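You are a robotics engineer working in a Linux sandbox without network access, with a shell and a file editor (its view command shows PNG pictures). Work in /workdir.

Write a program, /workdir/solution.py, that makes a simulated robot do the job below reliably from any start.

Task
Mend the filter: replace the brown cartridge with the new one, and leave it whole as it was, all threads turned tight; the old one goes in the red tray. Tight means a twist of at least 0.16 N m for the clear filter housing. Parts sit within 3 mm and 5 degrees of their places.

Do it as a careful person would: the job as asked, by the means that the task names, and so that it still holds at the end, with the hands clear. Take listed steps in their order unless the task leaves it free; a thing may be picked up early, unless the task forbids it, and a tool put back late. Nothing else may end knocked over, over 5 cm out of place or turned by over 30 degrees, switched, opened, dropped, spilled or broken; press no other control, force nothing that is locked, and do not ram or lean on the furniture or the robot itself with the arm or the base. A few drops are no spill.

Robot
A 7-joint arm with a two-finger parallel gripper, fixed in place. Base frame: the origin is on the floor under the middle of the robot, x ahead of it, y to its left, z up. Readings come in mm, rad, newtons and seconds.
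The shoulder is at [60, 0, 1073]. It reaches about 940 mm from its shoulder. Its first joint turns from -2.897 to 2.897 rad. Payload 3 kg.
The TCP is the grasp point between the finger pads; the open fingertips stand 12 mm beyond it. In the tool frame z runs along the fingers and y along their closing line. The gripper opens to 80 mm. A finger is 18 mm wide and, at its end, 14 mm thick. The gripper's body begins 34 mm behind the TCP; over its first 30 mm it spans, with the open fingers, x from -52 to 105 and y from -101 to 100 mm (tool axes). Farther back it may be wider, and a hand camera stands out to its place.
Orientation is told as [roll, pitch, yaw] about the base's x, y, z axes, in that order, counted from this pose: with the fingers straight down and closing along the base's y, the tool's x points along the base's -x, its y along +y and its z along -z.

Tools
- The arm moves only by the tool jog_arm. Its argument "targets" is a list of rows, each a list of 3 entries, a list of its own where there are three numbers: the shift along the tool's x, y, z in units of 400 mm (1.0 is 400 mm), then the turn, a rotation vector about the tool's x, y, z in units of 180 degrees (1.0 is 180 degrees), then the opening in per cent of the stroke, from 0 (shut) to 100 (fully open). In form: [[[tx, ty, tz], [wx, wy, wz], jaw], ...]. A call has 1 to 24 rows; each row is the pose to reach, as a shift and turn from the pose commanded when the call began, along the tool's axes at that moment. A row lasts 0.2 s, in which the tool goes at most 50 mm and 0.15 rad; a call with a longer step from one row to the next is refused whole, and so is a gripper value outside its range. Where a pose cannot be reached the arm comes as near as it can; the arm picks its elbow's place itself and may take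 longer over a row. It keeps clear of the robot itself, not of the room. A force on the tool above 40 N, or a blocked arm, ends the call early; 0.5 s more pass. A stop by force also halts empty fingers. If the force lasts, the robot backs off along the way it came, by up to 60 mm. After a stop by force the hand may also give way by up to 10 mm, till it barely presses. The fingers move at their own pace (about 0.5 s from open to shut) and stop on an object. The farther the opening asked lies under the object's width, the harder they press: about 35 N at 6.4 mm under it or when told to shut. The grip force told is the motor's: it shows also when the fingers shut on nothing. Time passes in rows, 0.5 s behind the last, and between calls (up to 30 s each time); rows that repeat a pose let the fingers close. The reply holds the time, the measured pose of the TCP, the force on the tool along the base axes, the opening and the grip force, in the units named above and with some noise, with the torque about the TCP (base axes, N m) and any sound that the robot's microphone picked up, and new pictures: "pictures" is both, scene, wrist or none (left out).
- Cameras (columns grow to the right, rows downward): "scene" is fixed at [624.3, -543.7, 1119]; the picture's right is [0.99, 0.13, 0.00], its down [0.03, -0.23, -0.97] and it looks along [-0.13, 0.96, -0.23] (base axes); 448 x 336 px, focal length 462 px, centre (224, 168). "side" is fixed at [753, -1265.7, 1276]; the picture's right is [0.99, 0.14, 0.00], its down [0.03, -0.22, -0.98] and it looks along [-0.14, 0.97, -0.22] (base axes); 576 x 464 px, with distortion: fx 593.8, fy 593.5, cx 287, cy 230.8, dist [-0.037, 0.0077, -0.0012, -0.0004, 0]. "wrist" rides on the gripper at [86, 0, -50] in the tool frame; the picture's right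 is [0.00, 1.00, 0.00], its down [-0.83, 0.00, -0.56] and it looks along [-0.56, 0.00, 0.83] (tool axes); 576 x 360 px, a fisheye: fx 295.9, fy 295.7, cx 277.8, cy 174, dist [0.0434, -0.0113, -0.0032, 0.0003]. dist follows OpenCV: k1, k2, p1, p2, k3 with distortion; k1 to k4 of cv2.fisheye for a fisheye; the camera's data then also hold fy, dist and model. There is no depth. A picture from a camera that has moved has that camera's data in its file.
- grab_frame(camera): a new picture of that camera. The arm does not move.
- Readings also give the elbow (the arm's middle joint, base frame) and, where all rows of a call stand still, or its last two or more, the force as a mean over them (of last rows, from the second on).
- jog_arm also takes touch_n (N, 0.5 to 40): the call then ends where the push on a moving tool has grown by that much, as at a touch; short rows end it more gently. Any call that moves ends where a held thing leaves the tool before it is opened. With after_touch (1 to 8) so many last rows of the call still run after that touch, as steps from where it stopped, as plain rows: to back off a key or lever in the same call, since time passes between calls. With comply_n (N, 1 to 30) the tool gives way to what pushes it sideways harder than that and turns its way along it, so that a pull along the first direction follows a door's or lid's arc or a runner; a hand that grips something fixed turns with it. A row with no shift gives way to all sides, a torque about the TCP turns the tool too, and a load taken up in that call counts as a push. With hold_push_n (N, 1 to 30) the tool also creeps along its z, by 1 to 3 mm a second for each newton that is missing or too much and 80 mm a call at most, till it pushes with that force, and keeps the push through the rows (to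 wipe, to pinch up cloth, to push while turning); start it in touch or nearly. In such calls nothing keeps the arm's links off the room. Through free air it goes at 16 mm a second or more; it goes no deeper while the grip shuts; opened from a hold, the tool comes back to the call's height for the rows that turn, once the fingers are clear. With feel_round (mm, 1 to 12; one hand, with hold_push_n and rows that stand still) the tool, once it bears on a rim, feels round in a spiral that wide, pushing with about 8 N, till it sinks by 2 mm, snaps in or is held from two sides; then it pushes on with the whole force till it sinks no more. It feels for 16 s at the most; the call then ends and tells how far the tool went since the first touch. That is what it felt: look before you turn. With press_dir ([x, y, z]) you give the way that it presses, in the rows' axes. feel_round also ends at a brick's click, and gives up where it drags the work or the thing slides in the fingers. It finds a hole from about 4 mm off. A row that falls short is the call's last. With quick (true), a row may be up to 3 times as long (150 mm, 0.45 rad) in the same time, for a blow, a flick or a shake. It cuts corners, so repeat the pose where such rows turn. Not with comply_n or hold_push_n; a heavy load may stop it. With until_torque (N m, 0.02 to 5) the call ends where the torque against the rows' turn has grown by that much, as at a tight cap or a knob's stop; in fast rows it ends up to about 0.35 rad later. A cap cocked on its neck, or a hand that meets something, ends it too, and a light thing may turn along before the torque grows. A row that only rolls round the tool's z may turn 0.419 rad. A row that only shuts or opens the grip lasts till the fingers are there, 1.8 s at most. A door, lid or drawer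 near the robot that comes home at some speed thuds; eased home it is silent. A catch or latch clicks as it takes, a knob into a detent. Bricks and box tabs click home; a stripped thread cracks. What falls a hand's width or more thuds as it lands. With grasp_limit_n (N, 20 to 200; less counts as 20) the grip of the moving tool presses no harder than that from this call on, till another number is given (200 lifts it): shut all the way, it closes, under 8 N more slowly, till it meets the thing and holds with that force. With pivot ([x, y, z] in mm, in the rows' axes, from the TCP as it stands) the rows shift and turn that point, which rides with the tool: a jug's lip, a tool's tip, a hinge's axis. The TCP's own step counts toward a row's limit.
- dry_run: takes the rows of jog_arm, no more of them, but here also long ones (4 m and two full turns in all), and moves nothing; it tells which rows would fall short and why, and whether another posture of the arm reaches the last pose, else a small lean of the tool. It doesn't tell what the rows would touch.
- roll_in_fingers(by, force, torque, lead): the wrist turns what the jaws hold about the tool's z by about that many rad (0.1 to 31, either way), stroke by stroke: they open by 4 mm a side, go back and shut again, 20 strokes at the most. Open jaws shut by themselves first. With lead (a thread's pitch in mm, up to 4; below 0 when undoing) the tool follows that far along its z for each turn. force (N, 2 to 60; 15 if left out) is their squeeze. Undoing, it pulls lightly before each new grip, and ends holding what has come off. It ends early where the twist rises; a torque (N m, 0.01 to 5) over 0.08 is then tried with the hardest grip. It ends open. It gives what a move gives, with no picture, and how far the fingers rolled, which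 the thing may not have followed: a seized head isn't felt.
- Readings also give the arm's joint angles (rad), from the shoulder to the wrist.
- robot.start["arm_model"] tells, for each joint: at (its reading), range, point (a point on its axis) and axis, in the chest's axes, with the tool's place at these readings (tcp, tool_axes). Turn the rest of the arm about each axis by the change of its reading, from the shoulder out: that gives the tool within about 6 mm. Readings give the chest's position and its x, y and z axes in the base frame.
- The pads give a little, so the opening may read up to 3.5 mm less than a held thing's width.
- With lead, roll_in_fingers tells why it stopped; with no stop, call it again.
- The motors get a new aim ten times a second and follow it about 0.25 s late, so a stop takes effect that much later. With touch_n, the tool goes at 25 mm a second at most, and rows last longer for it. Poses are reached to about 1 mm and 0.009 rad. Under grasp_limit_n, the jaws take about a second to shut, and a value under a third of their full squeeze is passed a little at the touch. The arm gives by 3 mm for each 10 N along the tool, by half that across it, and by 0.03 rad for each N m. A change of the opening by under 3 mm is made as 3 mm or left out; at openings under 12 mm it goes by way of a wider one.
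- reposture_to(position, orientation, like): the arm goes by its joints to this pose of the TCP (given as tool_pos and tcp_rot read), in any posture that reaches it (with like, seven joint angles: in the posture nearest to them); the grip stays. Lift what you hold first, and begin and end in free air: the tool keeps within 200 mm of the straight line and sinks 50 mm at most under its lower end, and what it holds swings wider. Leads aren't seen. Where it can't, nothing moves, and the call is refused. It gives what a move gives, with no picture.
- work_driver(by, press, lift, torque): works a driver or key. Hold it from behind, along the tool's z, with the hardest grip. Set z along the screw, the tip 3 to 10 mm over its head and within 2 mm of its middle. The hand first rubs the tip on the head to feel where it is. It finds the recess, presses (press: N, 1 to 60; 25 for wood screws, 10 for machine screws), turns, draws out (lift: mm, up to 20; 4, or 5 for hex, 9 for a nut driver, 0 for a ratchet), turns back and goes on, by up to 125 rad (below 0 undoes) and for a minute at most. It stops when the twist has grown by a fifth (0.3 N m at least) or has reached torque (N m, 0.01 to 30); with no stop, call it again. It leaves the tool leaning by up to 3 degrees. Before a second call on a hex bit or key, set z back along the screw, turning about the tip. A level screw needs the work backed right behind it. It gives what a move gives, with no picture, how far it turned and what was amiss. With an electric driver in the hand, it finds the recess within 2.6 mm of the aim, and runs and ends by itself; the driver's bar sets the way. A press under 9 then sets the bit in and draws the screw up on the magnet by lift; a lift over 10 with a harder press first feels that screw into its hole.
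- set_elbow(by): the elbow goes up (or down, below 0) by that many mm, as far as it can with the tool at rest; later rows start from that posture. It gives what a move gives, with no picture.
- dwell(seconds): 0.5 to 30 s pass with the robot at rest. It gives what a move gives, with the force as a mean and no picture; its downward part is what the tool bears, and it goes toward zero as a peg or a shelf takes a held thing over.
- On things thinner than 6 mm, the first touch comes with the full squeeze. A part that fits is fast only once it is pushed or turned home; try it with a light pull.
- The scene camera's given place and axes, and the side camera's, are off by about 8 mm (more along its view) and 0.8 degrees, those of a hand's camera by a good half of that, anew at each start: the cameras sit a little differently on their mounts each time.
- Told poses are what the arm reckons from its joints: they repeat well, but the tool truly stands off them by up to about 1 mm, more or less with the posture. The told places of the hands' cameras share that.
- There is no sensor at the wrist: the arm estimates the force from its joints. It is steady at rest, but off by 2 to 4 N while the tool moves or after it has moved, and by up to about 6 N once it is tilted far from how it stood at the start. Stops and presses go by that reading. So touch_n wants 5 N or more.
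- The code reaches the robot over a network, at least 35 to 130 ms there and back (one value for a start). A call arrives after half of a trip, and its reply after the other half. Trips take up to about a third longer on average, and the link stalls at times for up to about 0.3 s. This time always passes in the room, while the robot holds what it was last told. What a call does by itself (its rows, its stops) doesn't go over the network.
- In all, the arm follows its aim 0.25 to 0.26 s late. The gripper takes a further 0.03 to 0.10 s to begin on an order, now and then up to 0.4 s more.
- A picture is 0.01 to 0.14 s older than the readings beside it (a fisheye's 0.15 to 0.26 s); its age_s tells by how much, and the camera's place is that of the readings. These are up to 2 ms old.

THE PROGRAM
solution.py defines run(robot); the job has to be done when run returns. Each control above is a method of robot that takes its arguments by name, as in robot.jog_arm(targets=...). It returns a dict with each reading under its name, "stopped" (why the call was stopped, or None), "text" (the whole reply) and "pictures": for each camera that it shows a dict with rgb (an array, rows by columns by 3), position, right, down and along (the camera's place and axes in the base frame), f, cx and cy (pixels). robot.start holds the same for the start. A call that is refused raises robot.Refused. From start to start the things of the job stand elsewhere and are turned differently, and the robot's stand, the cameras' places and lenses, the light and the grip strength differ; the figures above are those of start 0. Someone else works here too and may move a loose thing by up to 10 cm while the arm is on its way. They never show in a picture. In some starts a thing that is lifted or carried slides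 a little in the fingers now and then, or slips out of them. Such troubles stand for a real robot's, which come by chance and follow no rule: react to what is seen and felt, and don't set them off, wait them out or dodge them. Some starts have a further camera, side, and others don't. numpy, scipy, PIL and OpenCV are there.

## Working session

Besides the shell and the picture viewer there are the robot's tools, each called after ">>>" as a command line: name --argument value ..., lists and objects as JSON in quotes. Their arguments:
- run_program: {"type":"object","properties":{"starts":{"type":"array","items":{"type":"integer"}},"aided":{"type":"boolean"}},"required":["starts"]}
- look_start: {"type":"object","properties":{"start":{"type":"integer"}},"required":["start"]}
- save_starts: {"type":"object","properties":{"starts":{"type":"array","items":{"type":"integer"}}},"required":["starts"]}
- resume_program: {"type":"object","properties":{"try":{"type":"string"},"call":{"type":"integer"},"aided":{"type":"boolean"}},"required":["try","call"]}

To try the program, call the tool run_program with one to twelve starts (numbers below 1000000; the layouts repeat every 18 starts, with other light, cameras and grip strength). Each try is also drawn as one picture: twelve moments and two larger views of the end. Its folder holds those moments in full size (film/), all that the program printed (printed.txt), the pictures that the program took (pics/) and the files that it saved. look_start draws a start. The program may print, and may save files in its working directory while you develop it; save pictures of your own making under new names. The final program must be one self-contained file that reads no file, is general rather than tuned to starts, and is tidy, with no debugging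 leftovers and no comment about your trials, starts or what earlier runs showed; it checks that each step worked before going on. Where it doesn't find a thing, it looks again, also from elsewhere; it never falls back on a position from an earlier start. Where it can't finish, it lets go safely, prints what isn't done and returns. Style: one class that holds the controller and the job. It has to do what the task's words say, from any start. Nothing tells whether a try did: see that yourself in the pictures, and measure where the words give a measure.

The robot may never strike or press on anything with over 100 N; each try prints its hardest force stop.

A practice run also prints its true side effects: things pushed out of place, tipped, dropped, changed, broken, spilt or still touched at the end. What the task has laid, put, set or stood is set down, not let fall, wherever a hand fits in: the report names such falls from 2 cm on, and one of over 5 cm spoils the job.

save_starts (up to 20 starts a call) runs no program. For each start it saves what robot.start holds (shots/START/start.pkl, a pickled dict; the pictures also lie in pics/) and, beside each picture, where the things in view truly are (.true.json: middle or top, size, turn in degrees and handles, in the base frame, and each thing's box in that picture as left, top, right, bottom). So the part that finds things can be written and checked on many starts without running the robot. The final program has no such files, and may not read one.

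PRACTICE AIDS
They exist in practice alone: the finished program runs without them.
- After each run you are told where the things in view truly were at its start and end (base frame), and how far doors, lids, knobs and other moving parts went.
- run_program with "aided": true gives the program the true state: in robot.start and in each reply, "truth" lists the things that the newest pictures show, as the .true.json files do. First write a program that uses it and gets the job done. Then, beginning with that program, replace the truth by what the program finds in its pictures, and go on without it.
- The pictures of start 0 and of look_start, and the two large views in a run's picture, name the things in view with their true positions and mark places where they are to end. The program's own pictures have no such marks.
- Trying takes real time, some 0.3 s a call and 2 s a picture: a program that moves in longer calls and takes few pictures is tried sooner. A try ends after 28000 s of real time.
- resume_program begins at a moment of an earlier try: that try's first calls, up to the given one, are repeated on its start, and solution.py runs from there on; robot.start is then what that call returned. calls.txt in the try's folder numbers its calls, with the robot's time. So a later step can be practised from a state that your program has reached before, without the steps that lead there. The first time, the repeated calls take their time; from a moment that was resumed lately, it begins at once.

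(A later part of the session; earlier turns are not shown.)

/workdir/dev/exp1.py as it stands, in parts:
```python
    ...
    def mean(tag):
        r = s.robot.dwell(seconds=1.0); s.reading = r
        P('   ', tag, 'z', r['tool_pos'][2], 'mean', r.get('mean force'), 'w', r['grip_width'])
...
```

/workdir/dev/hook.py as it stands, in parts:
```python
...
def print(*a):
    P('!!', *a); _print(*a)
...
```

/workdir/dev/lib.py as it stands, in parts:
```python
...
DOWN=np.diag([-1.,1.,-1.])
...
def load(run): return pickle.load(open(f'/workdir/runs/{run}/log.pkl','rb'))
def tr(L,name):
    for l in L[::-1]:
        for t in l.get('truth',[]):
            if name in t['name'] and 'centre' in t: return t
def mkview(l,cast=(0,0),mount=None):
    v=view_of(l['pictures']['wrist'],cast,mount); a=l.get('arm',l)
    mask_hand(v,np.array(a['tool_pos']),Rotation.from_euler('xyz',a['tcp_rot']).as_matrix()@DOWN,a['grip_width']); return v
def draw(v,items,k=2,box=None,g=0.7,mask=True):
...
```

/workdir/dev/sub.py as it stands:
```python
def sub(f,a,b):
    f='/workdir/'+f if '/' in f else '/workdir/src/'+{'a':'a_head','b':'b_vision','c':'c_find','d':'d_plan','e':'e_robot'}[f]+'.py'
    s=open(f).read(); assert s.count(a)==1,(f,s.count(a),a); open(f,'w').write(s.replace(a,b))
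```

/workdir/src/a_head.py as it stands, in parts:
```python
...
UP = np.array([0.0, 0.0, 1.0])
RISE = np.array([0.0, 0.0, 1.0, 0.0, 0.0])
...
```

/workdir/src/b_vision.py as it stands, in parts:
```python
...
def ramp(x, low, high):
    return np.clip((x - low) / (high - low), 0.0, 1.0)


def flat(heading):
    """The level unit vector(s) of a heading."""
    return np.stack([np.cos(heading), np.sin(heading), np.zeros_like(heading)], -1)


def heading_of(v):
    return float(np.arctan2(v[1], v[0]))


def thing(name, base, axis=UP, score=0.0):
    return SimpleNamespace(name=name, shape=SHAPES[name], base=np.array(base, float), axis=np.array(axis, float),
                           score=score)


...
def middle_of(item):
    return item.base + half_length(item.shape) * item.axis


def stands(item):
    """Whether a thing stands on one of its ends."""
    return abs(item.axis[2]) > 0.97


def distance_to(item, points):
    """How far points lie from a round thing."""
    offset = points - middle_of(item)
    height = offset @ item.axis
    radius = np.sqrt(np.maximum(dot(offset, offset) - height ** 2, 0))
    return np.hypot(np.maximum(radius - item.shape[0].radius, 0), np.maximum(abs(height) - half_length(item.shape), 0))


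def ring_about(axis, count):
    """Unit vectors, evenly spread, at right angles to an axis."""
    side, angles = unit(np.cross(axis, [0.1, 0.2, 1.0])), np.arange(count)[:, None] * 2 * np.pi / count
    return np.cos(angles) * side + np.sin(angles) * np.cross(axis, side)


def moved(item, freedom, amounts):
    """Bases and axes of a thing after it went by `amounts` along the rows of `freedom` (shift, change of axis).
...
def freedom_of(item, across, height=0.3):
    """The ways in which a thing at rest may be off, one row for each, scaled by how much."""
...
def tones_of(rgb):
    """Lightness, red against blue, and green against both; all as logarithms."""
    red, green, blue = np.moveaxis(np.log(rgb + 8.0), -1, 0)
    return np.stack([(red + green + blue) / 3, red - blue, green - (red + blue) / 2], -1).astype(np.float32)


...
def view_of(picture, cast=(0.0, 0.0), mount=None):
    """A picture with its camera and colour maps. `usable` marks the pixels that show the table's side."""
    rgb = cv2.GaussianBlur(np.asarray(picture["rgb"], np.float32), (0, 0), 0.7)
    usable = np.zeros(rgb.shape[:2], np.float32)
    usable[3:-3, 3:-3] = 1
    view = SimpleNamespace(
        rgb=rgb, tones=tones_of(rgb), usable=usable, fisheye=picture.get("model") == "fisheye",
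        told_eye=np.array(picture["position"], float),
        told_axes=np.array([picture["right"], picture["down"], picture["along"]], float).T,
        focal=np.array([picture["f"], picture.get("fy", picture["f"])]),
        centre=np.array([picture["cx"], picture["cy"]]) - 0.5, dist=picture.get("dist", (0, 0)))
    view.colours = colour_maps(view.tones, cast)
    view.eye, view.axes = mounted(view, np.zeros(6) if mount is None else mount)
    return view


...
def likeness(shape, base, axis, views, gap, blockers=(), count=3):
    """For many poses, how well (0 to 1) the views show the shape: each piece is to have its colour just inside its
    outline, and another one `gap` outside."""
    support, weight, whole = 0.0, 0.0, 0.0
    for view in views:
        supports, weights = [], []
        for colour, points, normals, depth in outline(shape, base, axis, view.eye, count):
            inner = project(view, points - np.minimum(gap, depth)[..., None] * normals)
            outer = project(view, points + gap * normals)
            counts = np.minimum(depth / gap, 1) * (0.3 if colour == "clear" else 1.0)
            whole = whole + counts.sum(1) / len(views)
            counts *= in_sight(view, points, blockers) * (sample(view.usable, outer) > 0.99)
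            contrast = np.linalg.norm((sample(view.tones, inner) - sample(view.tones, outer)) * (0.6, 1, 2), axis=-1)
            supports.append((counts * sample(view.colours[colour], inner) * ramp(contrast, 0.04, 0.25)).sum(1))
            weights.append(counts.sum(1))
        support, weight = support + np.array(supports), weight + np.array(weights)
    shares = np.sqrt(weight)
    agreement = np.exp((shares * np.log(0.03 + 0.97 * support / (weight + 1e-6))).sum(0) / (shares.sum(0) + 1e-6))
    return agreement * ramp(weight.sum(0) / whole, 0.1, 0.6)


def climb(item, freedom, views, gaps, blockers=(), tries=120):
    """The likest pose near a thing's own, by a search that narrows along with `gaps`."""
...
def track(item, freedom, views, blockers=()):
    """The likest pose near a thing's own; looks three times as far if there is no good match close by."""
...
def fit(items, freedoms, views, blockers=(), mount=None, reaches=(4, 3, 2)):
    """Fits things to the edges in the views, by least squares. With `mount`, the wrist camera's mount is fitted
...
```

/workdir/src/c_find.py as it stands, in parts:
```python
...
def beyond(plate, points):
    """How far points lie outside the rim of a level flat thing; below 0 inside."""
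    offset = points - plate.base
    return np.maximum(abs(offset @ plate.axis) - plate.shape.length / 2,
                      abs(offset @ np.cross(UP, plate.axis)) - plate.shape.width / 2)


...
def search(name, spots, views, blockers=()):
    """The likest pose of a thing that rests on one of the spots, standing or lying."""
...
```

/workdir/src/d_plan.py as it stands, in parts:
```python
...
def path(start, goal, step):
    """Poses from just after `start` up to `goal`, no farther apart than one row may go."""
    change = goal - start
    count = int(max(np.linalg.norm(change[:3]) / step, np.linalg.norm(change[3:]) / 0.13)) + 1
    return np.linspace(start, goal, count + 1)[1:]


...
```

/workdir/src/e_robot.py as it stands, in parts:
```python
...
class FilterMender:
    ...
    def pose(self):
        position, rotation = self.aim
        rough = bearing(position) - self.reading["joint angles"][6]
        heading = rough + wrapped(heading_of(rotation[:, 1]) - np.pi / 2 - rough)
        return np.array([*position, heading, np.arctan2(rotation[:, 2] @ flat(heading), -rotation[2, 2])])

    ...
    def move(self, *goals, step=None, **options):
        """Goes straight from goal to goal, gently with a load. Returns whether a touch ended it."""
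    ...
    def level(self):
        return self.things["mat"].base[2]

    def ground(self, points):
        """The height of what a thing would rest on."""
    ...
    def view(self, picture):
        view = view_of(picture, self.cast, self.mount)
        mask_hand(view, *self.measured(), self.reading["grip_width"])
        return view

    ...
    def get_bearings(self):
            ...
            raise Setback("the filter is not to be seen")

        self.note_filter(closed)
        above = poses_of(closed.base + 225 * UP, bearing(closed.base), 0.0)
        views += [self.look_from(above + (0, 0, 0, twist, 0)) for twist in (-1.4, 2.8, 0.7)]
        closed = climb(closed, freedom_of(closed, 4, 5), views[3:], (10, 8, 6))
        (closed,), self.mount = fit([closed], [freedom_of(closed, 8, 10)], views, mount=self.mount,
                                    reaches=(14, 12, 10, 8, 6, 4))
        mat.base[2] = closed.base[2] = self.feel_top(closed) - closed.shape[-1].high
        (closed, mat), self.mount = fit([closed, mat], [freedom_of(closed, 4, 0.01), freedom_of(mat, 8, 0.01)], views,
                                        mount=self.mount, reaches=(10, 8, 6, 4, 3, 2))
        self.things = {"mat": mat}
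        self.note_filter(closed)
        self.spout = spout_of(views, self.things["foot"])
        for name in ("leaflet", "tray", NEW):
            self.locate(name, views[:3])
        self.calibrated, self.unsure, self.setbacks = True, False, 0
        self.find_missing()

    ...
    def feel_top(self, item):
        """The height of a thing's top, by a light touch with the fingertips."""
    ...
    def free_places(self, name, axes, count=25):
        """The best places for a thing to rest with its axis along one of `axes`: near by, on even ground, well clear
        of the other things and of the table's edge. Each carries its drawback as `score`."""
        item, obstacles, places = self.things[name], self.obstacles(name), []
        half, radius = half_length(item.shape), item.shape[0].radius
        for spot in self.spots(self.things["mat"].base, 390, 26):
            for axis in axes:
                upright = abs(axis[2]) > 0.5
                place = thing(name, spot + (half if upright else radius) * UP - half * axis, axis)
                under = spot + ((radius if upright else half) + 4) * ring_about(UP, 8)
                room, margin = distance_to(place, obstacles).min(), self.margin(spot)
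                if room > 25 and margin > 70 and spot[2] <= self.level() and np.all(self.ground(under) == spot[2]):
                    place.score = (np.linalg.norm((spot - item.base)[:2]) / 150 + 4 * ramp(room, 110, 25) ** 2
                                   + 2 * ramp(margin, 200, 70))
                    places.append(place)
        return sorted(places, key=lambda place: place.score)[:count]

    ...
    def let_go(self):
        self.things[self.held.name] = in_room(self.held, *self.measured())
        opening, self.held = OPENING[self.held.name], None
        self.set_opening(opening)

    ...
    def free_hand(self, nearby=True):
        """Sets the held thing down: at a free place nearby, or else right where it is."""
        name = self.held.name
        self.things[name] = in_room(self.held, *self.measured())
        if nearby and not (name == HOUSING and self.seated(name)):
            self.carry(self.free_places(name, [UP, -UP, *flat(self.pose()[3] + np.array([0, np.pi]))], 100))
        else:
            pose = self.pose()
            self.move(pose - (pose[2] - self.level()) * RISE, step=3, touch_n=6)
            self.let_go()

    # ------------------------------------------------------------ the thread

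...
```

View /workdir/dev/m.png

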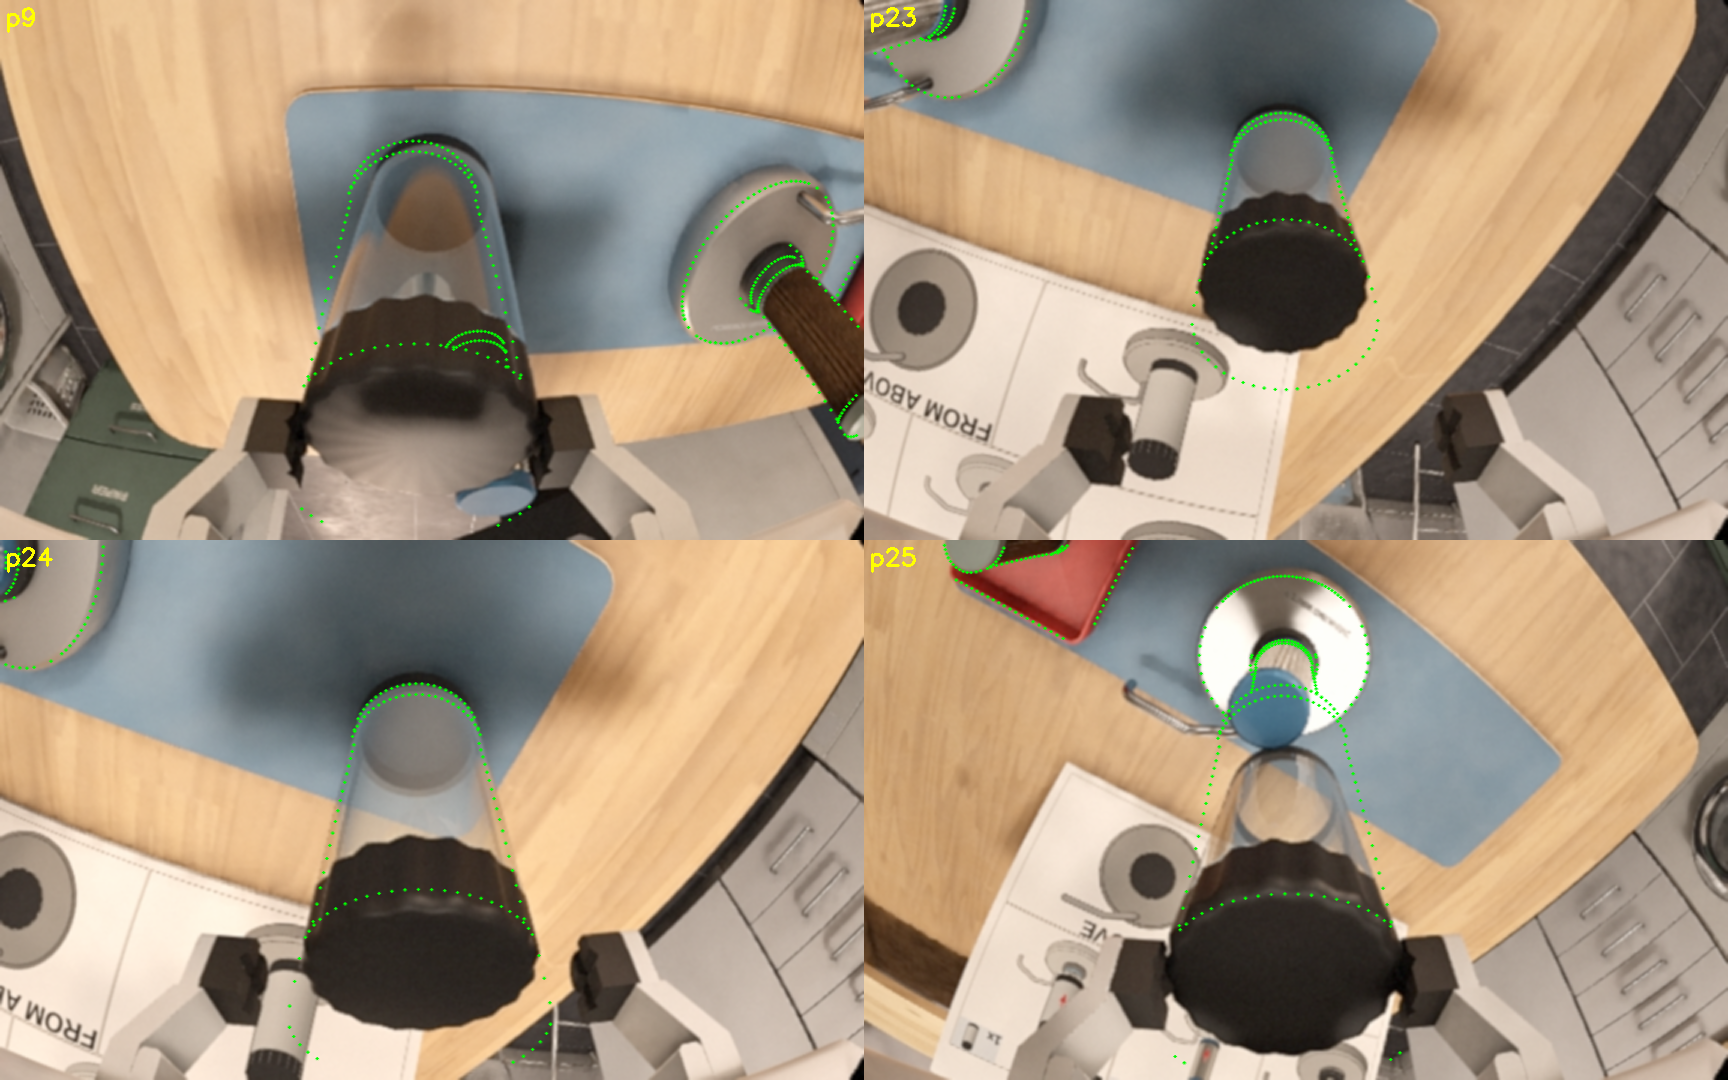

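```bash
cd /workdir/dev; cat > mat2.py <<'EOF'
from lib import *
ims=[]
for d in sorted(glob.glob('/workdir/runs/02[03]_start*'))+sorted(glob.glob('/workdir/runs/019_start*')):
    run=d.split('/')[-1]; L = load(run); l = L[7]
    m = tr(L[:6],'mat'); u = flat(np.radians(m['yaw']))
    views=[mkview(q,l['cast'],l['mount']) for q in L[:6]]
    def err(mat):
        e = mat.base - m['centre']; return '(%5.1f %5.1f %4.1f s%.2f)' % (e @ u, e @ np.cross(UP, u), np.degrees((heading_of(mat.axis) - np.radians(m['yaw']) + np.pi / 2) % np.pi - np.pi / 2), mat.score)
    mat=thing('mat',*l['things']['mat'])
    m1=climb(mat, freedom_of(mat, 12, 0.01), views, (16, 12, 8, 6, 4))
    (m2,),_=fit([m1],[freedom_of(m1,4,0.01)],views)
    print(run, err(mat), err(m1), err(m2))
    if run in ('023_start8','023_start16','023_start7'):
        for k in (0,1,2): ims.append(draw(views[k],[mat],1,mask=False))
cv2.imwrite('m.png',np.vstack([np.hstack(ims[i:i+3]) for i in range(0,len(ims),3)]))
EOF
python3 mat2.py
```

```text
020_start0 ( -9.2   0.0 -0.5 s0.00) (  3.1   0.9  0.0 s0.60) (  0.5  -0.5 -0.8 s0.60)
020_start13 (  2.1   0.6 -0.1 s0.00) (  6.8   0.1 -0.0 s0.55) (  2.1   0.5 -0.1 s0.55)
020_start2 (  0.5   1.4 -0.0 s0.00) (  0.6   1.0  0.3 s0.58) (  0.5   1.4 -0.0 s0.58)
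020_start3 (  0.8  -0.1 -0.0 s0.00) (  1.8  -0.8  0.2 s0.63) (  0.8  -0.1  0.0 s0.63)
020_start4 (  0.3  -0.8 -0.3 s0.00) (  0.7  -1.5  0.2 s0.59) (  0.3  -0.8 -0.3 s0.59)
020_start9 ( -1.0  -0.7 -0.2 s0.00) (  0.8  -0.5  0.1 s0.62) ( -1.0  -0.8 -0.3 s0.62)
023_start10 (  0.7  -0.5 -0.0 s0.00) (  1.5  -0.9  0.1 s0.57) (  0.7  -0.5  0.0 s0.57)
023_start11 ( -0.8   0.5 -0.7 s0.00) (  1.5   2.0  0.1 s0.55) ( -0.8   1.4 -0.4 s0.55)
023_start12 (  0.6  -0.6 -0.5 s0.00) (  0.6   0.3  0.2 s0.56) (  0.6   0.3 -0.1 s0.56)
023_start14 ( -0.2   1.0 -0.2 s0.00) (  1.2   1.8  0.2 s0.59) ( -0.3   1.1 -0.2 s0.59)
023_start15 (  1.3   1.2 -0.2 s0.00) (  1.0   0.9 -0.0 s0.60) (  1.3   1.5 -0.2 s0.60)
023_start16 ( -9.1  14.7 -0.0 s0.00) (  5.8   1.0 -0.1 s0.52) (  3.0  -0.2 -0.2 s0.52)
023_start2 (  0.6   1.6 -0.1 s0.00) (  1.0   0.6  0.1 s0.60) (  0.6   1.6 -0.1 s0.60)
023_start3 (  0.7  -0.1  0.1 s0.00) (  1.8  -0.6  0.2 s0.63) (  0.7  -0.1  0.1 s0.63)
023_start5 (  0.6   0.2 -0.3 s0.00) (  0.4  -0.8 -0.2 s0.55) (  0.6   0.2 -0.3 s0.55)
023_start7 (-11.9   2.1 -0.1 s0.00) (  5.1   2.1 -0.1 s0.49) (  0.8   1.6 -0.3 s0.49)
023_start8 ( 10.9   1.9 -0.3 s0.00) (  4.8   2.0  0.0 s0.46) ( -0.0   1.8 -0.4 s0.46)
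023_start9 ( -1.0  -0.7 -0.3 s0.00) ( -0.8  -0.7  0.1 s0.59) ( -0.9  -0.6 -0.3 s0.59)
019_start1 (  0.6  -1.1 -0.4 s0.00) (  0.7  -1.2  0.2 s0.60) (  0.6  -0.6 -0.2 s0.60)
019_start6 (  0.2  -0.8 -0.2 s0.00) (  1.2  -1.4  0.3 s0.60) (  0.3  -0.9 -0.2 s0.60)
```

View /workdir/dev/m.png

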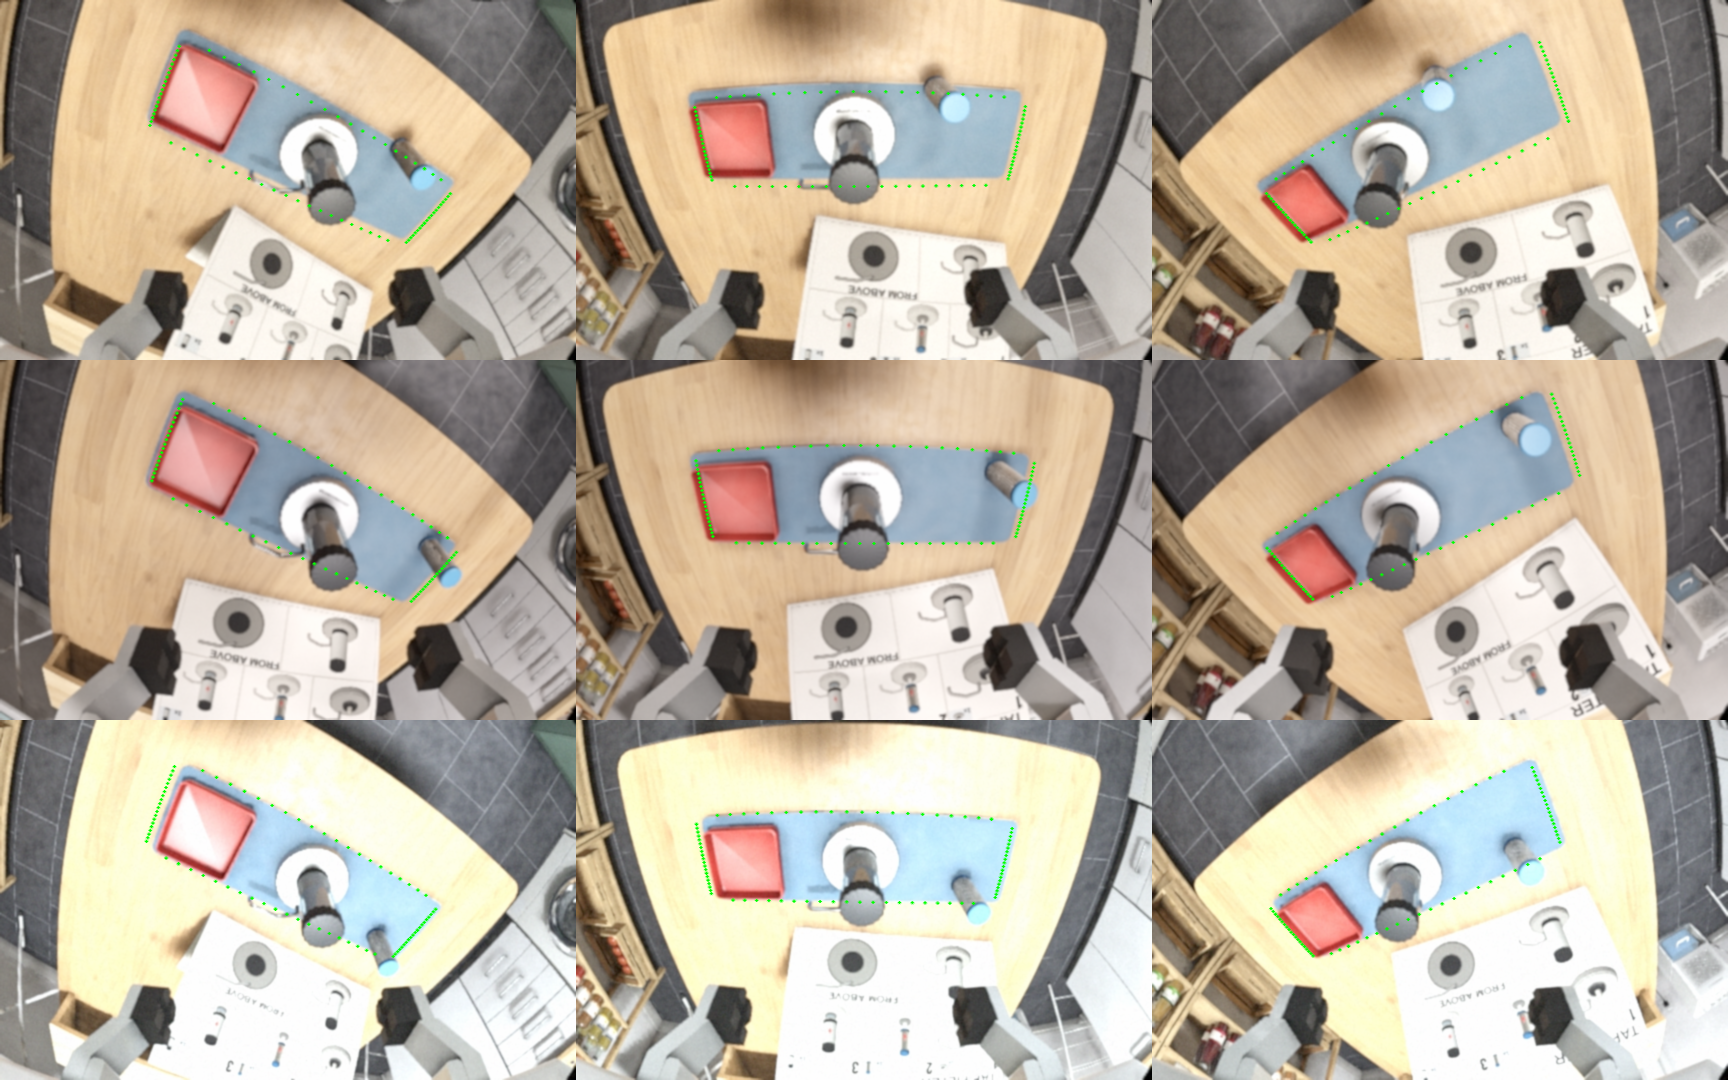

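```bash
cd /workdir/dev; cat > ed2.py <<'EOF'
from sub import sub
sub('e', '''        mat.base[2] = closed.base[2] = self.feel_top(closed) - closed.shape[-1].high
''', '''        mat.base[2] = closed.base[2] = self.feel_top(closed) - closed.shape[-1].high
        mat = climb(mat, freedom_of(mat, 12, 0.01), views, (16, 12, 8, 6, 4))
''')
sub('e', '''                under = spot + ((radius if upright else half) + 4) * ring_about(UP, 8)
                room, margin = distance_to(place, obstacles).min(), self.margin(spot)
                if room > 25 and margin > 70 and spot[2] <= self.level() and np.all(self.ground(under) == spot[2]):
''', '''                even = spot[2] <= self.level() and abs(beyond(self.things["mat"], spot)) > (radius if upright else half) + 12
                room, margin = distance_to(place, obstacles).min(), self.margin(spot)
                if even and room > 25 and margin > 70:
''')
sub('e', '''            self.move(pose - (pose[2] - self.level()) * RISE, step=3, touch_n=6)
            self.let_go()
''', '''            self.move(pose - (pose[2] - self.level()) * RISE, step=3, touch_n=6)
            self.let_go()
            del self.things[name]
''')
sub('b', '''* ramp(contrast, 0.04, 0.25)).sum(1))''', '''* ramp(contrast, *view.contrasts)).sum(1))''')
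sub('b', '''        rgb=rgb, tones=tones_of(rgb), usable=usable, fisheye''', '''        rgb=rgb, tones=tones_of(rgb), usable=usable, contrasts=(0.04, 0.25), fisheye''')
EOF
python3 ed2.py; cat > heldset.py <<'EOF'
from lib import *
D=[]
for d in sorted(glob.glob('/workdir/runs/0[1-9][0-9]_start*')):
    run=d.split('/')[-1]
    if int(run[:3])<19 or not os.path.exists(d+'/log.pkl') or run[:3]=='021': continue
    for k,l in enumerate(load(run)):
        if l.get('held'):
            t=[t for t in l['truth'] if l['held'][0].split()[0] in t['name'] and 'centre' in t]
            if t: D.append(dict(l,run=run,k=k,t=t[0]))
pickle.dump(D,open('held.pkl','wb')); print(len(D))
for l in D:
    a=l['arm']; R=Rotation.from_euler('xyz',a['tcp_rot']).as_matrix()@DOWN; n,b,ax=l['held']
    it=thing(n,a['tool_pos']+R@b,R@ax); e=(np.array(l['t']['centre'])-middle_of(it))@R
    if np.linalg.norm(e)>3 or 0<l['t']['tilt']<89: print(l['run'],l['k'],n,ax,e,l['t']['tilt'],round(np.degrees(np.arccos(it.axis[2])),1))
EOF
python3 heldset.py
```

```text
83
019_start6 9 new cartridge [-0.68  0.   -0.73] [-0.23 -0.83  2.83] 1 0.1
020_start0 13 brown cartridge [ 0. -0. -1.] [0.39 0.55 0.4 ] 1 0.2
020_start0 17 new cartridge [-0.  0. -1.] [1.99 0.13 0.38] 1 0.3
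020_start13 15 new cartridge [-0.7   0.   -0.71] [-1.2   0.34  3.28] 1 0.5
020_start13 27 new cartridge [-0.  0. -1.] [-0.31 -0.09 -1.02] 1 0.1
020_start13 31 housing [ 0.  0. -1.] [ 1.37  1.48 -1.93] 1 0.4
020_start2 13 brown cartridge [-0. -0. -1.] [ 1.32 -0.29 -0.21] 1 0.2
020_start2 17 new cartridge [-0.15  0.   -0.99] [ 3.46  0.94 15.94] 2 0.2
020_start3 17 new cartridge [-0.  0. -1.] [ 2.99 -0.53  5.16] 1 0.3
020_start3 27 housing [-1.   -0.01  0.05] [ 0.24  1.08 -0.43] 87 90.0
020_start3 31 housing [-0.7  -0.02 -0.71] [0.92 0.11 0.35] 1 1.0
020_start4 13 brown cartridge [ 0. -0. -1.] [-1.88  0.27 -0.22] 1 0.3
020_start4 17 new cartridge [-0. -0. -1.] [-2.63  0.16  0.14] 1 0.1
020_start9 9 new cartridge [ 0.95 -0.    0.31] [-0.18  0.88  3.6 ] 90 90.1
023_start10 9 housing [ 0.  0. -1.] [-1.23  4.46 16.87] 4 0.2
023_start10 10 housing [ 0.  0. -1.] [-0.8   4.39 16.78] 4 0.3
023_start10 11 housing [ 0.  0. -1.] [-4.64  2.94 16.62] 4 0.4
023_start10 25 housing [-0.  0. -1.] [-20.75  -0.37  15.35] 16 0.5
023_start12 9 housing [-0. -0. -1.] [-0.8  -0.71  0.25] 1 0.3
023_start12 13 brown cartridge [-0.15  0.   -0.99] [-0.15  0.13  0.58] 1 0.1
023_start12 17 new cartridge [ 0. -0. -1.] [2.65 0.46 0.95] 1 0.4
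023_start14 25 brown cartridge [ 0.  0. -1.] [-0.35  0.65  0.46] 1 0.5
023_start16 9 housing [ 0.  0. -1.] [-0.58 -1.82 -0.76] 1 0.1
023_start16 17 new cartridge [-0.   -0.01 -1.  ] [ 5.1   0.95 -8.09] 1 0.5
023_start16 21 housing [ 0.   -0.01 -1.  ] [ 0.22  0.78 -1.03] 1 0.3
023_start2 13 brown cartridge [-0.  0. -1.] [-0.27  0.28 -0.61] 1 0.0
023_start3 9 housing [ 0.  0. -1.] [-0.07 -0.26  1.34] 1 0.4
023_start5 13 brown cartridge [-0. -0. -1.] [-3.51  0.28 -0.32] 0 0.2
023_start5 17 new cartridge [ 0.  0. -1.] [ 0.17 -0.03  4.16] 0 0.3
023_start5 21 housing [ 0.  0. -1.] [-0.08 -0.11 -1.22] 1 0.2
023_start7 17 new cartridge [ 0.  0. -1.] [ 3.54 -0.49 -0.31] 0 0.2
023_start7 21 housing [ 0.  0. -1.] [ 0.78 -0.22  0.11] 1 0.2
023_start8 9 housing [-0.  0. -1.] [-0.27 -0.29  0.15] 1 0.5
023_start9 9 new cartridge [ 0.95 -0.    0.3 ] [-2.21  0.43  2.47] 90 90.1
023_start9 13 new cartridge [-0.68 -0.   -0.73] [-0.17 -0.25  2.15] 2 0.2
```

```bash
cd /workdir/dev; cat > appr.py <<'EOF'
from lib import *
import re
R_={}
for d in sorted(glob.glob('/workdir/runs/0[1-9][0-9]_start*')):
    run=d.split('/')[-1]
    if int(run[:3])<19 or not os.path.exists(d+'/log.pkl') or run[:3]=='021' or run in('023_start16',): continue
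    L=load(run); T=[x for x in open(d+'/trace.txt') if not x.startswith('  #')]
    for i,x in enumerate(T):
        m=re.match(r'> approach (housing|new cartridge|brown cartridge) (\S+) (\S+)',x)
        if not m or 'note True' not in T[i+1] or 'note True' not in T[i+2]: continue
        n=m.group(1); k=int(re.search(r' p(\d+)',T[i+1]).group(1)); l1,l2=L[k],L[k+1]
        t=[t for t in l2['truth'] if n.split()[0] in t['name'] and 'centre' in t][0]
        it=thing(n,*l1['things'][n])
        if not stands(it) or abs(middle_of(it)[2]-t['centre'][2])>3: continue
        bl=[thing(q,*p) for q,p in l1['things'].items() if q not in(n,'mat','tray','leaflet')]
        v1,v2=[mkview(l,l['cast'],l['mount']) for l in (l1,l2)]
        Rr=Rotation.from_euler('xyz',l2['arm']['tcp_rot']).as_matrix()@DOWN
        es=[(middle_of(it)-t['centre'])@Rr]
        for vs,h in (([v1],.02),([v2],.02),([v1,v2],.02),([v1,v2],1.0)):
            a=track(it,freedom_of(it,2.5),vs,bl); (a,),_=fit([a],[freedom_of(a,2.0,h)],vs,bl); es.append((middle_of(a)-t['centre'])@Rr)
        R_.setdefault(n,[]).append(es)
for n,e in R_.items():
    e=np.array(e); print(n,len(e))
    for j,nm in enumerate(('prior','v1','v2','both','both+z')): print('  ',nm,'mean',e[:,j].mean(0),'sd',e[:,j].std(0),'max',abs(e[:,j]).max(0))
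EOF
python3 appr.py
```

```text
housing 52
   prior mean [-0.17 -0.02 -0.11] sd [1.04 0.89 0.7 ] max [2.09 1.79 1.52]
   v1 mean [-0.07 -0.   -0.13] sd [1.02 0.84 0.72] max [2.01 1.89 1.47]
   v2 mean [-0.02  0.03 -0.09] sd [1.07 0.89 0.76] max [2.14 2.07 1.84]
   both mean [-0.03 -0.   -0.1 ] sd [1.02 0.85 0.72] max [2.05 1.9  1.57]
   both+z mean [ 0.36  0.01 -0.92] sd [1.1  0.84 0.71] max [2.36 1.83 2.44]
brown cartridge 18
   prior mean [-0.26 -0.09 -0.77] sd [0.64 0.56 0.51] max [1.61 1.17 1.42]
   v1 mean [ 0.32 -0.17 -0.79] sd [1.88 0.77 0.52] max [3.75 1.56 1.39]
   v2 mean [ 0.29 -0.19 -0.76] sd [1.05 0.8  0.58] max [1.82 1.39 1.49]
   both mean [ 0.39 -0.15 -0.75] sd [1.75 0.74 0.55] max [4.15 1.35 1.39]
   both+z mean [ 0.84 -0.16 -1.22] sd [1.37 0.75 1.99] max [3.31 1.35 2.94]
new cartridge 18
   prior mean [-0.74  0.2  -0.66] sd [1.21 1.08 0.62] max [3.37 2.96 1.67]
   v1 mean [-1.3  -0.03 -0.77] sd [0.9  0.68 0.56] max [2.99 1.32 1.77]
   v2 mean [-0.99 -0.1  -0.87] sd [1.31 0.73 0.58] max [3.27 1.38 2.27]
   both mean [-1.36 -0.07 -0.78] sd [0.89 0.69 0.57] max [3.03 1.29 1.86]
   both+z mean [-0.43 -0.03 -2.2 ] sd [0.98 0.72 0.73] max [2.11 1.27 3.17]
```

```bash
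cd /workdir; for d in runs/023_start*; do echo $d $(grep -E "^   lowered|^> carry" $d/trace.txt | sed 's/cpu.*//; s/   lowered//; s/> carry/|/' | tr -d '\n'); done; grep -h feel_round runs/023_start*/trace.txt | sed 's/.*]} //' | cut -c1-220
```

```text
runs/023_start10 | 17.7| 17.9| 18.0| tray -0.7| foot 0.1| foot 5.5 1.2
runs/023_start11 | -0.0| tray 0.1| foot 0.2| foot 0.3
runs/023_start12 | 0.1| tray -0.1| foot -0.1| foot 2.0 2.0
runs/023_start14 | | | -0.2| tray -0.3| foot 0.5| foot 0.4
runs/023_start15 | -0.0| tray 0.4| foot -0.4| foot 0.4
runs/023_start16 | 0.5| tray -0.3| foot 1.9 2.2| foot 0.0
runs/023_start2 | -0.0| tray -0.1| foot 1.0| foot -0.2
runs/023_start3 | -0.2| tray -0.1| foot -0.5| foot -0.2
runs/023_start5 | 1.0| tray 0.0| foot 5.3 4.6| foot -0.6
runs/023_start7 | 0.1| tray 0.2| foot 0.2| foot 0.1
runs/023_start8 | 8.3| tray -0.2| foot 0.1
runs/023_start9 | 2.9| 1.8| -0.1| tray 0.2| foot 0.0| foot 0.7
[470.2, 505.4, 911.9] [-0.009, 0.272, 1.388] F [2.0, 3.6, 1.3] Tz -0.16 w 57.0 q7 -0.19 stopped in row 2: it sank and bears again, or is held from two sides; the commanded pose is now the measured one 
[578.6, 540.6, 897.4] [-0.002, -0.147, 0.335] F [0.3, -1.9, 7.0] Tz 0.34 w 57.8 q7 0.50  
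[512.7, 407.7, 846.9] [0.004, -0.016, 0.991] F [-1.5, -0.6, 5.8] Tz 0.09 w 38.4 q7 -0.23  
[539.4, 435.5, 858.8] [0.004, -0.007, -2.309] F [-3.5, -4.7, 7.2] Tz -0.03 w 38.4 q7 -2.85  
```

```bash
cd /workdir/dev; cat > inhand.py <<'EOF'
from lib import *
D=pickle.load(open('held.pkl','rb'))
def setup(l):
    a=l['arm']; R=Rotation.from_euler('xyz',a['tcp_rot']).as_matrix()@DOWN; n,b,ax=l['held']; p=np.array(a['tool_pos'])
    return mkview(l,l['cast'],l['mount']),p,R,thing(n,p+R@b,R@ax)
def measure(item,view,position,rotation,C,pen):
    x,y,z=rotation.T; lever=middle_of(item)-position
    view.contrasts=C
    freedom=np.array([[*(1.5*x),0,0,0],[*(0.4*y),0,0,0],[*(-3*UP),0,0,0],
        0.035*np.append(np.cross(y,lever),np.cross(y,item.axis)),0.012*np.append(np.cross(x,lever),np.cross(x,item.axis))])
    un=climb(item,0.25*freedom,[view],(3,2.5))
    res=[]
    for slide in (0,2.5,5):
        for piv in (0,-3,3,-6,6):
            st=thing(item.name,*moved(item,freedom,np.array([0,0,slide,piv,0])))
            r=climb(st,freedom,[view],(5,4,3,2.5),tries=80); r.score-=pen*(slide/2.5+abs(piv)/3); res.append(r)
    best=max(res,key=lambda r:r.score)
    view.contrasts=(0.04,0.25)
    (f,),_=fit([best],[freedom],[view])
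    return un,best,f
if __name__=='__main__':
    C=eval(sys.argv[1]); out=[]
    for l in D:
        v,p,R,it=setup(l); t=np.array(l['t']['centre'])
        un,best,f=measure(it,v,p,R,C,0.01)
        e=lambda i:(middle_of(i)-t)@R
        print(l['run'],l['k'],it.name[:5],'prior',e(it).round(0),'%.2f'%un.score,'| best',e(best).round(0),'%.2f'%best.score,'d %.2f'%(best.score-un.score),'| fit',e(f).round(0),'tilt',l['t']['tilt'],'%.0f'%np.degrees(np.arccos(f.axis[2])))
EOF
time python3 inhand.py "(0.04,0.6)" > ih1.txt; cat ih1.txt
```

```text
019_start1 9 housi prior [-1. -0. -1.] 0.60 | best [ 0.  1. -2.] 0.69 d 0.09 | fit [ 0.  0. -2.] tilt 0 1
019_start1 13 brown prior [ 2. -0. -1.] 0.83 | best [ 1. -1. -1.] 0.85 d 0.02 | fit [ 2. -1. -3.] tilt 0 1
019_start1 17 new c prior [-1. -0. -1.] 0.64 | best [-1. -0. -2.] 0.66 d 0.02 | fit [-1.  1. -2.] tilt 0 1
019_start1 21 housi prior [ 1. -0. -0.] 0.73 | best [0. 1. 1.] 0.74 d 0.01 | fit [ 2. -0. -1.] tilt 0 0
019_start6 9 new c prior [ 0.  1. -3.] 0.96 | best [ 2.  1. -1.] 0.99 d 0.03 | fit [ 2.  0. -2.] tilt 1 1
019_start6 13 housi prior [-1. -0. -0.] 0.58 | best [-3. -0.  4.] 0.58 d 0.00 | fit [-2.  1.  2.] tilt 0 1
019_start6 17 brown prior [ 3. -0.  1.] 0.85 | best [ 1.  0. -1.] 0.89 d 0.04 | fit [ 2.  0. -1.] tilt 0 0
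019_start6 21 new c prior [-2. -1. -0.] 0.65 | best [-2. -1. -2.] 0.64 d -0.01 | fit [-0.  0. -2.] tilt 0 0
019_start6 25 housi prior [2. 0. 0.] 0.75 | best [1. 1. 2.] 0.74 d -0.01 | fit [ 2. -0. -1.] tilt 0 0
020_start0 9 housi prior [1. 0. 0.] 0.68 | best [2. 0. 1.] 0.70 d 0.02 | fit [ 1. -1.  4.] tilt 0 3
020_start0 13 brown prior [-0. -1. -0.] 0.83 | best [-2. -0. -1.] 0.85 d 0.03 | fit [-0.  1. -1.] tilt 1 1
020_start0 17 new c prior [-2. -0. -0.] 0.75 | best [-3. -0.  2.] 0.77 d 0.02 | fit [-1.  1. -2.] tilt 1 1
020_start0 21 housi prior [-1.  0. -1.] 0.73 | best [-1.  1. -1.] 0.74 d 0.02 | fit [-0.  1. -1.] tilt 0 0
020_start13 15 new c prior [ 1. -0. -3.] 0.67 | best [ 3. -1. -1.] 0.78 d 0.11 | fit [ 2. -2. -3.] tilt 1 2
020_start13 19 housi prior [-0.  0.  1.] 0.66 | best [0. 1. 3.] 0.69 d 0.03 | fit [-0.  0.  4.] tilt 0 1
020_start13 23 brown prior [-1. -1.  0.] 0.89 | best [-2. -1.  1.] 0.90 d 0.01 | fit [-0. -1. -2.] tilt 0 0
020_start13 27 new c prior [0. 0. 1.] 0.70 | best [-2. -0.  3.] 0.70 d -0.00 | fit [-1. -1. -1.] tilt 1 1
020_start13 31 housi prior [-1. -1.  2.] 0.72 | best [-3. -1.  6.] 0.71 d -0.01 | fit [-3. -2.  4.] tilt 1 1
020_start2 9 housi prior [-0. -1. -1.] 0.61 | best [ 0. -0.  1.] 0.65 d 0.04 | fit [-0. -0.  3.] tilt 0 1
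020_start2 13 brown prior [-1.  0.  0.] 0.73 | best [-2.  1.  0.] 0.75 d 0.01 | fit [ 0. -0. -2.] tilt 1 1
020_start2 17 new c prior [ -3.  -1. -16.] 0.14 | best [-1. -0. -9.] 0.75 d 0.60 | fit [-1. -0. -9.] tilt 2 5
020_start3 9 housi prior [ 1. -0. -0.] 0.72 | best [-1. -1.  2.] 0.72 d 0.00 | fit [ 0. -0. -1.] tilt 0 0
020_start3 13 brown prior [ 2. -0. -1.] 0.83 | best [-1. -0.  1.] 0.86 d 0.03 | fit [ 2.  0. -3.] tilt 0 0
020_start3 17 new c prior [-3.  1. -5.] 0.38 | best [-2.  0.  1.] 0.81 d 0.43 | fit [ 1.  0. -2.] tilt 1 1
020_start3 27 housi prior [-0. -1.  0.] 0.23 | best [ 0. -1. 21.] 0.50 d 0.28 | fit [ 1. -1. 19.] tilt 87 102
020_start3 31 housi prior [-1. -0. -0.] 0.41 | best [-3.  0.  4.] 0.57 d 0.16 | fit [-1.  1.  6.] tilt 1 6
020_start3 35 housi prior [ 0. -0. -0.] 0.78 | best [0. 0. 1.] 0.79 d 0.01 | fit [ 2. -0. -2.] tilt 0 0
020_start4 9 housi prior [ 0. -0. -1.] 0.62 | best [-1. -0.  1.] 0.62 d 0.00 | fit [-2. -0.  1.] tilt 0 0
020_start4 13 brown prior [ 2. -0.  0.] 0.84 | best [0. 0. 0.] 0.87 d 0.03 | fit [ 3. -0. -2.] tilt 1 1
020_start4 17 new c prior [ 3. -0. -0.] 0.73 | best [ 3. -0. -2.] 0.71 d -0.01 | fit [ 3. -0. -3.] tilt 1 1
020_start4 21 housi prior [ 1. -0. -0.] 0.74 | best [1. 1. 0.] 0.75 d 0.02 | fit [ 1. -0.  1.] tilt 0 1
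020_start9 9 new c prior [ 0. -1. -4.] 0.71 | best [-1. -1. -3.] 0.83 d 0.12 | fit [ 1.  1. -3.] tilt 90 90
023_start10 9 housi prior [  1.  -4. -17.] 0.44 | best [ -6.  -4. -12.] 0.65 d 0.22 | fit [-6. -3. -8.] tilt 4 9
023_start10 10 housi prior [  1.  -4. -17.] 0.47 | best [-9. -4. -4.] 0.64 d 0.17 | fit [-7. -2. -3.] tilt 4 7
023_start10 11 housi prior [  5.  -3. -17.] 0.52 | best [ 1. -1. -3.] 0.71 d 0.19 | fit [ 1.  1. -2.] tilt 4 5
023_start10 17 brown prior [ 2. -0.  1.] 0.79 | best [-1. -1. -0.] 0.88 d 0.09 | fit [ 1. -1. -2.] tilt 0 3
023_start10 21 new c prior [ 0.  0. -0.] 0.68 | best [ 0.  1. -1.] 0.68 d 0.00 | fit [-0.  0. -1.] tilt 0 1
023_start10 25 housi prior [ 21.   0. -15.] 0.20 | best [ 3.  1. -2.] 0.60 d 0.39 | fit [ 2.  0. -2.] tilt 16 16
023_start11 9 housi prior [ 0.  0. -1.] 0.67 | best [ 2. -1. -2.] 0.68 d 0.01 | fit [-0. -1.  1.] tilt 0 1
023_start11 13 brown prior [-1.  0. -1.] 0.89 | best [-2.  0. -3.] 0.90 d 0.00 | fit [ 0.  0. -3.] tilt 0 0
023_start11 17 new c prior [-1.  0. -1.] 0.70 | best [-1.  0.  0.] 0.70 d 0.00 | fit [-0. -0. -2.] tilt 0 1
023_start11 21 housi prior [-1.  1. -0.] 0.74 | best [-2.  0.  0.] 0.76 d 0.02 | fit [-1.  0. -1.] tilt 0 0
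023_start12 9 housi prior [ 1.  1. -0.] 0.65 | best [0. 0. 0.] 0.64 d -0.00 | fit [ 1.  1. -2.] tilt 1 1
023_start12 13 brown prior [ 0. -0. -1.] 0.86 | best [-2. -0.  1.] 0.90 d 0.04 | fit [ 0. -1. -2.] tilt 1 0
023_start12 17 new c prior [-3. -0. -1.] 0.73 | best [-1. -1. -1.] 0.76 d 0.02 | fit [ 1. -2. -3.] tilt 1 0
023_start12 21 housi prior [-0.  0. -1.] 0.78 | best [-2.  0.  0.] 0.79 d 0.01 | fit [-1. -0. -1.] tilt 0 1
023_start14 21 housi prior [-0. -1. -1.] 0.74 | best [-1. -2. -1.] 0.75 d 0.01 | fit [-1. -2. -2.] tilt 0 1
023_start14 25 brown prior [ 0. -1. -0.] 0.86 | best [-1. -0. -2.] 0.91 d 0.05 | fit [ 0.  0. -3.] tilt 1 1
023_start14 29 new c prior [-1.  0. -2.] 0.74 | best [-1.  1. -3.] 0.75 d 0.01 | fit [-0.  1. -3.] tilt 0 0
023_start14 33 housi prior [-2. -0. -0.] 0.73 | best [-3.  1.  1.] 0.73 d 0.00 | fit [-2. -0.  0.] tilt 0 0
023_start15 9 housi prior [-0.  1. -1.] 0.63 | best [ 1.  0. -1.] 0.62 d -0.01 | fit [ 2. -0. -2.] tilt 0 0
023_start15 13 brown prior [-3. -1. -1.] 0.85 | best [-3. -0. -2.] 0.85 d 0.01 | fit [-0. -0. -3.] tilt 0 0
023_start15 17 new c prior [ 0. -0. -0.] 0.77 | best [ 1. -1. -1.] 0.79 d 0.02 | fit [ 1. -1. -3.] tilt 0 0
023_start15 21 housi prior [-1. -1. -1.] 0.78 | best [-1. -2.  1.] 0.79 d 0.01 | fit [ 1. -1. -2.] tilt 0 0
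023_start16 9 housi prior [1. 2. 1.] 0.61 | best [-1.  3.  5.] 0.65 d 0.04 | fit [-1.  1.  5.] tilt 1 1
023_start16 13 brown prior [-1. -1.  1.] 0.86 | best [-2. -1. -0.] 0.87 d 0.02 | fit [-0. -1. -1.] tilt 0 0
023_start16 17 new c prior [-5. -1.  8.] 0.39 | best [-5. -1.  7.] 0.75 d 0.36 | fit [-1. -2.  0.] tilt 1 2
023_start16 21 housi prior [-0. -1.  1.] 0.72 | best [ 0. -1. -2.] 0.70 d -0.02 | fit [-1. -1.  1.] tilt 1 1
023_start2 9 housi prior [-0. -0.  0.] 0.61 | best [-0.  0.  1.] 0.61 d 0.00 | fit [-1. -0.  4.] tilt 0 1
023_start2 13 brown prior [ 0. -0.  1.] 0.80 | best [-1. -0. -1.] 0.81 d 0.01 | fit [ 1. -1. -3.] tilt 1 1
023_start2 17 new c prior [ 0. -1. -0.] 0.70 | best [-1. -1. -2.] 0.83 d 0.13 | fit [-3. -1. -2.] tilt 0 3
023_start2 21 housi prior [-2. -0.  1.] 0.76 | best [-3.  0.  4.] 0.72 d -0.04 | fit [-2. -0.  2.] tilt 0 0
023_start3 9 housi prior [ 0.  0. -1.] 0.63 | best [-1. -1.  0.] 0.66 d 0.02 | fit [ 0.  0. -2.] tilt 1 1
023_start3 13 brown prior [ 1.  1. -1.] 0.86 | best [-1.  0. -0.] 0.89 d 0.03 | fit [ 2.  0. -3.] tilt 0 0
023_start3 17 new c prior [-1.  0. -1.] 0.74 | best [ 0.  0. -2.] 0.76 d 0.02 | fit [ 1.  0. -3.] tilt 0 0
023_start3 21 housi prior [ 0.  1. -1.] 0.78 | best [-0.  0.  0.] 0.75 d -0.03 | fit [ 2.  1. -3.] tilt 0 1
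023_start5 9 housi prior [ 0.  0. -0.] 0.66 | best [-1.  1.  1.] 0.66 d -0.00 | fit [-1. -0.  1.] tilt 0 0
023_start5 13 brown prior [ 4. -0.  0.] 0.77 | best [ 2. -0. -1.] 0.82 d 0.06 | fit [ 3. -0. -1.] tilt 0 1
023_start5 17 new c prior [-0.  0. -4.] 0.64 | best [-1. -1.  1.] 0.66 d 0.02 | fit [ 0. -1. -1.] tilt 0 0
023_start5 21 housi prior [0. 0. 1.] 0.76 | best [0. 1. 1.] 0.75 d -0.00 | fit [ 1. -0. -1.] tilt 1 1
023_start7 9 housi prior [-0. -0. -1.] 0.61 | best [-13.   1.  -0.] 0.66 d 0.05 | fit [-10.   1.  -5.] tilt 0 12
023_start7 13 brown prior [-1. -0. -0.] 0.88 | best [-2. -0. -2.] 0.91 d 0.03 | fit [-0. -1. -5.] tilt 0 3
023_start7 17 new c prior [-4.  0.  0.] 0.67 | best [-3.  0.  2.] 0.72 d 0.06 | fit [-2.  0. -1.] tilt 0 1
023_start7 21 housi prior [-1.  0. -0.] 0.68 | best [-2.  1.  0.] 0.69 d 0.01 | fit [-3.  0.  3.] tilt 1 1
023_start8 9 housi prior [ 0.  0. -0.] 0.63 | best [ 0. -0. -0.] 0.62 d -0.01 | fit [-1. -0.  2.] tilt 1 0
023_start8 22 brown prior [-1.  0.  1.] 0.92 | best [-1.  0. -1.] 0.93 d 0.01 | fit [ 1.  0. -2.] tilt 0 0
023_start8 26 new c prior [ 1.  0. -1.] 0.78 | best [-1.  0. -3.] 0.81 d 0.03 | fit [ 0.  0. -2.] tilt 0 1
023_start9 9 new c prior [ 2. -0. -2.] 0.70 | best [ 0. -0. -1.] 0.82 d 0.12 | fit [ 1.  0. -3.] tilt 90 91
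023_start9 13 new c prior [ 0.  0. -2.] 0.96 | best [ 2.  0. -1.] 1.00 d 0.04 | fit [ 1.  1. -2.] tilt 2 1
023_start9 17 housi prior [-0. -0. -1.] 0.64 | best [-1. -1. -1.] 0.66 d 0.02 | fit [-0. -1. -2.] tilt 0 0
023_start9 21 brown prior [ 1.  1. -0.] 0.88 | best [-0.  1. -3.] 0.91 d 0.04 | fit [ 0.  2. -2.] tilt 0 0
023_start9 25 new c prior [-0. -1.  0.] 0.74 | best [-1. -0.  1.] 0.74 d 0.00 | fit [-1. -0. -2.] tilt 0 0
023_start9 29 housi prior [ 0.  1. -0.] 0.76 | best [1. 2. 0.] 0.77 d 0.02 | fit [ 2.  2. -2.] tilt 0 0
real	0m15.679s
user	0m15.636s
sys	0m0.175s
```

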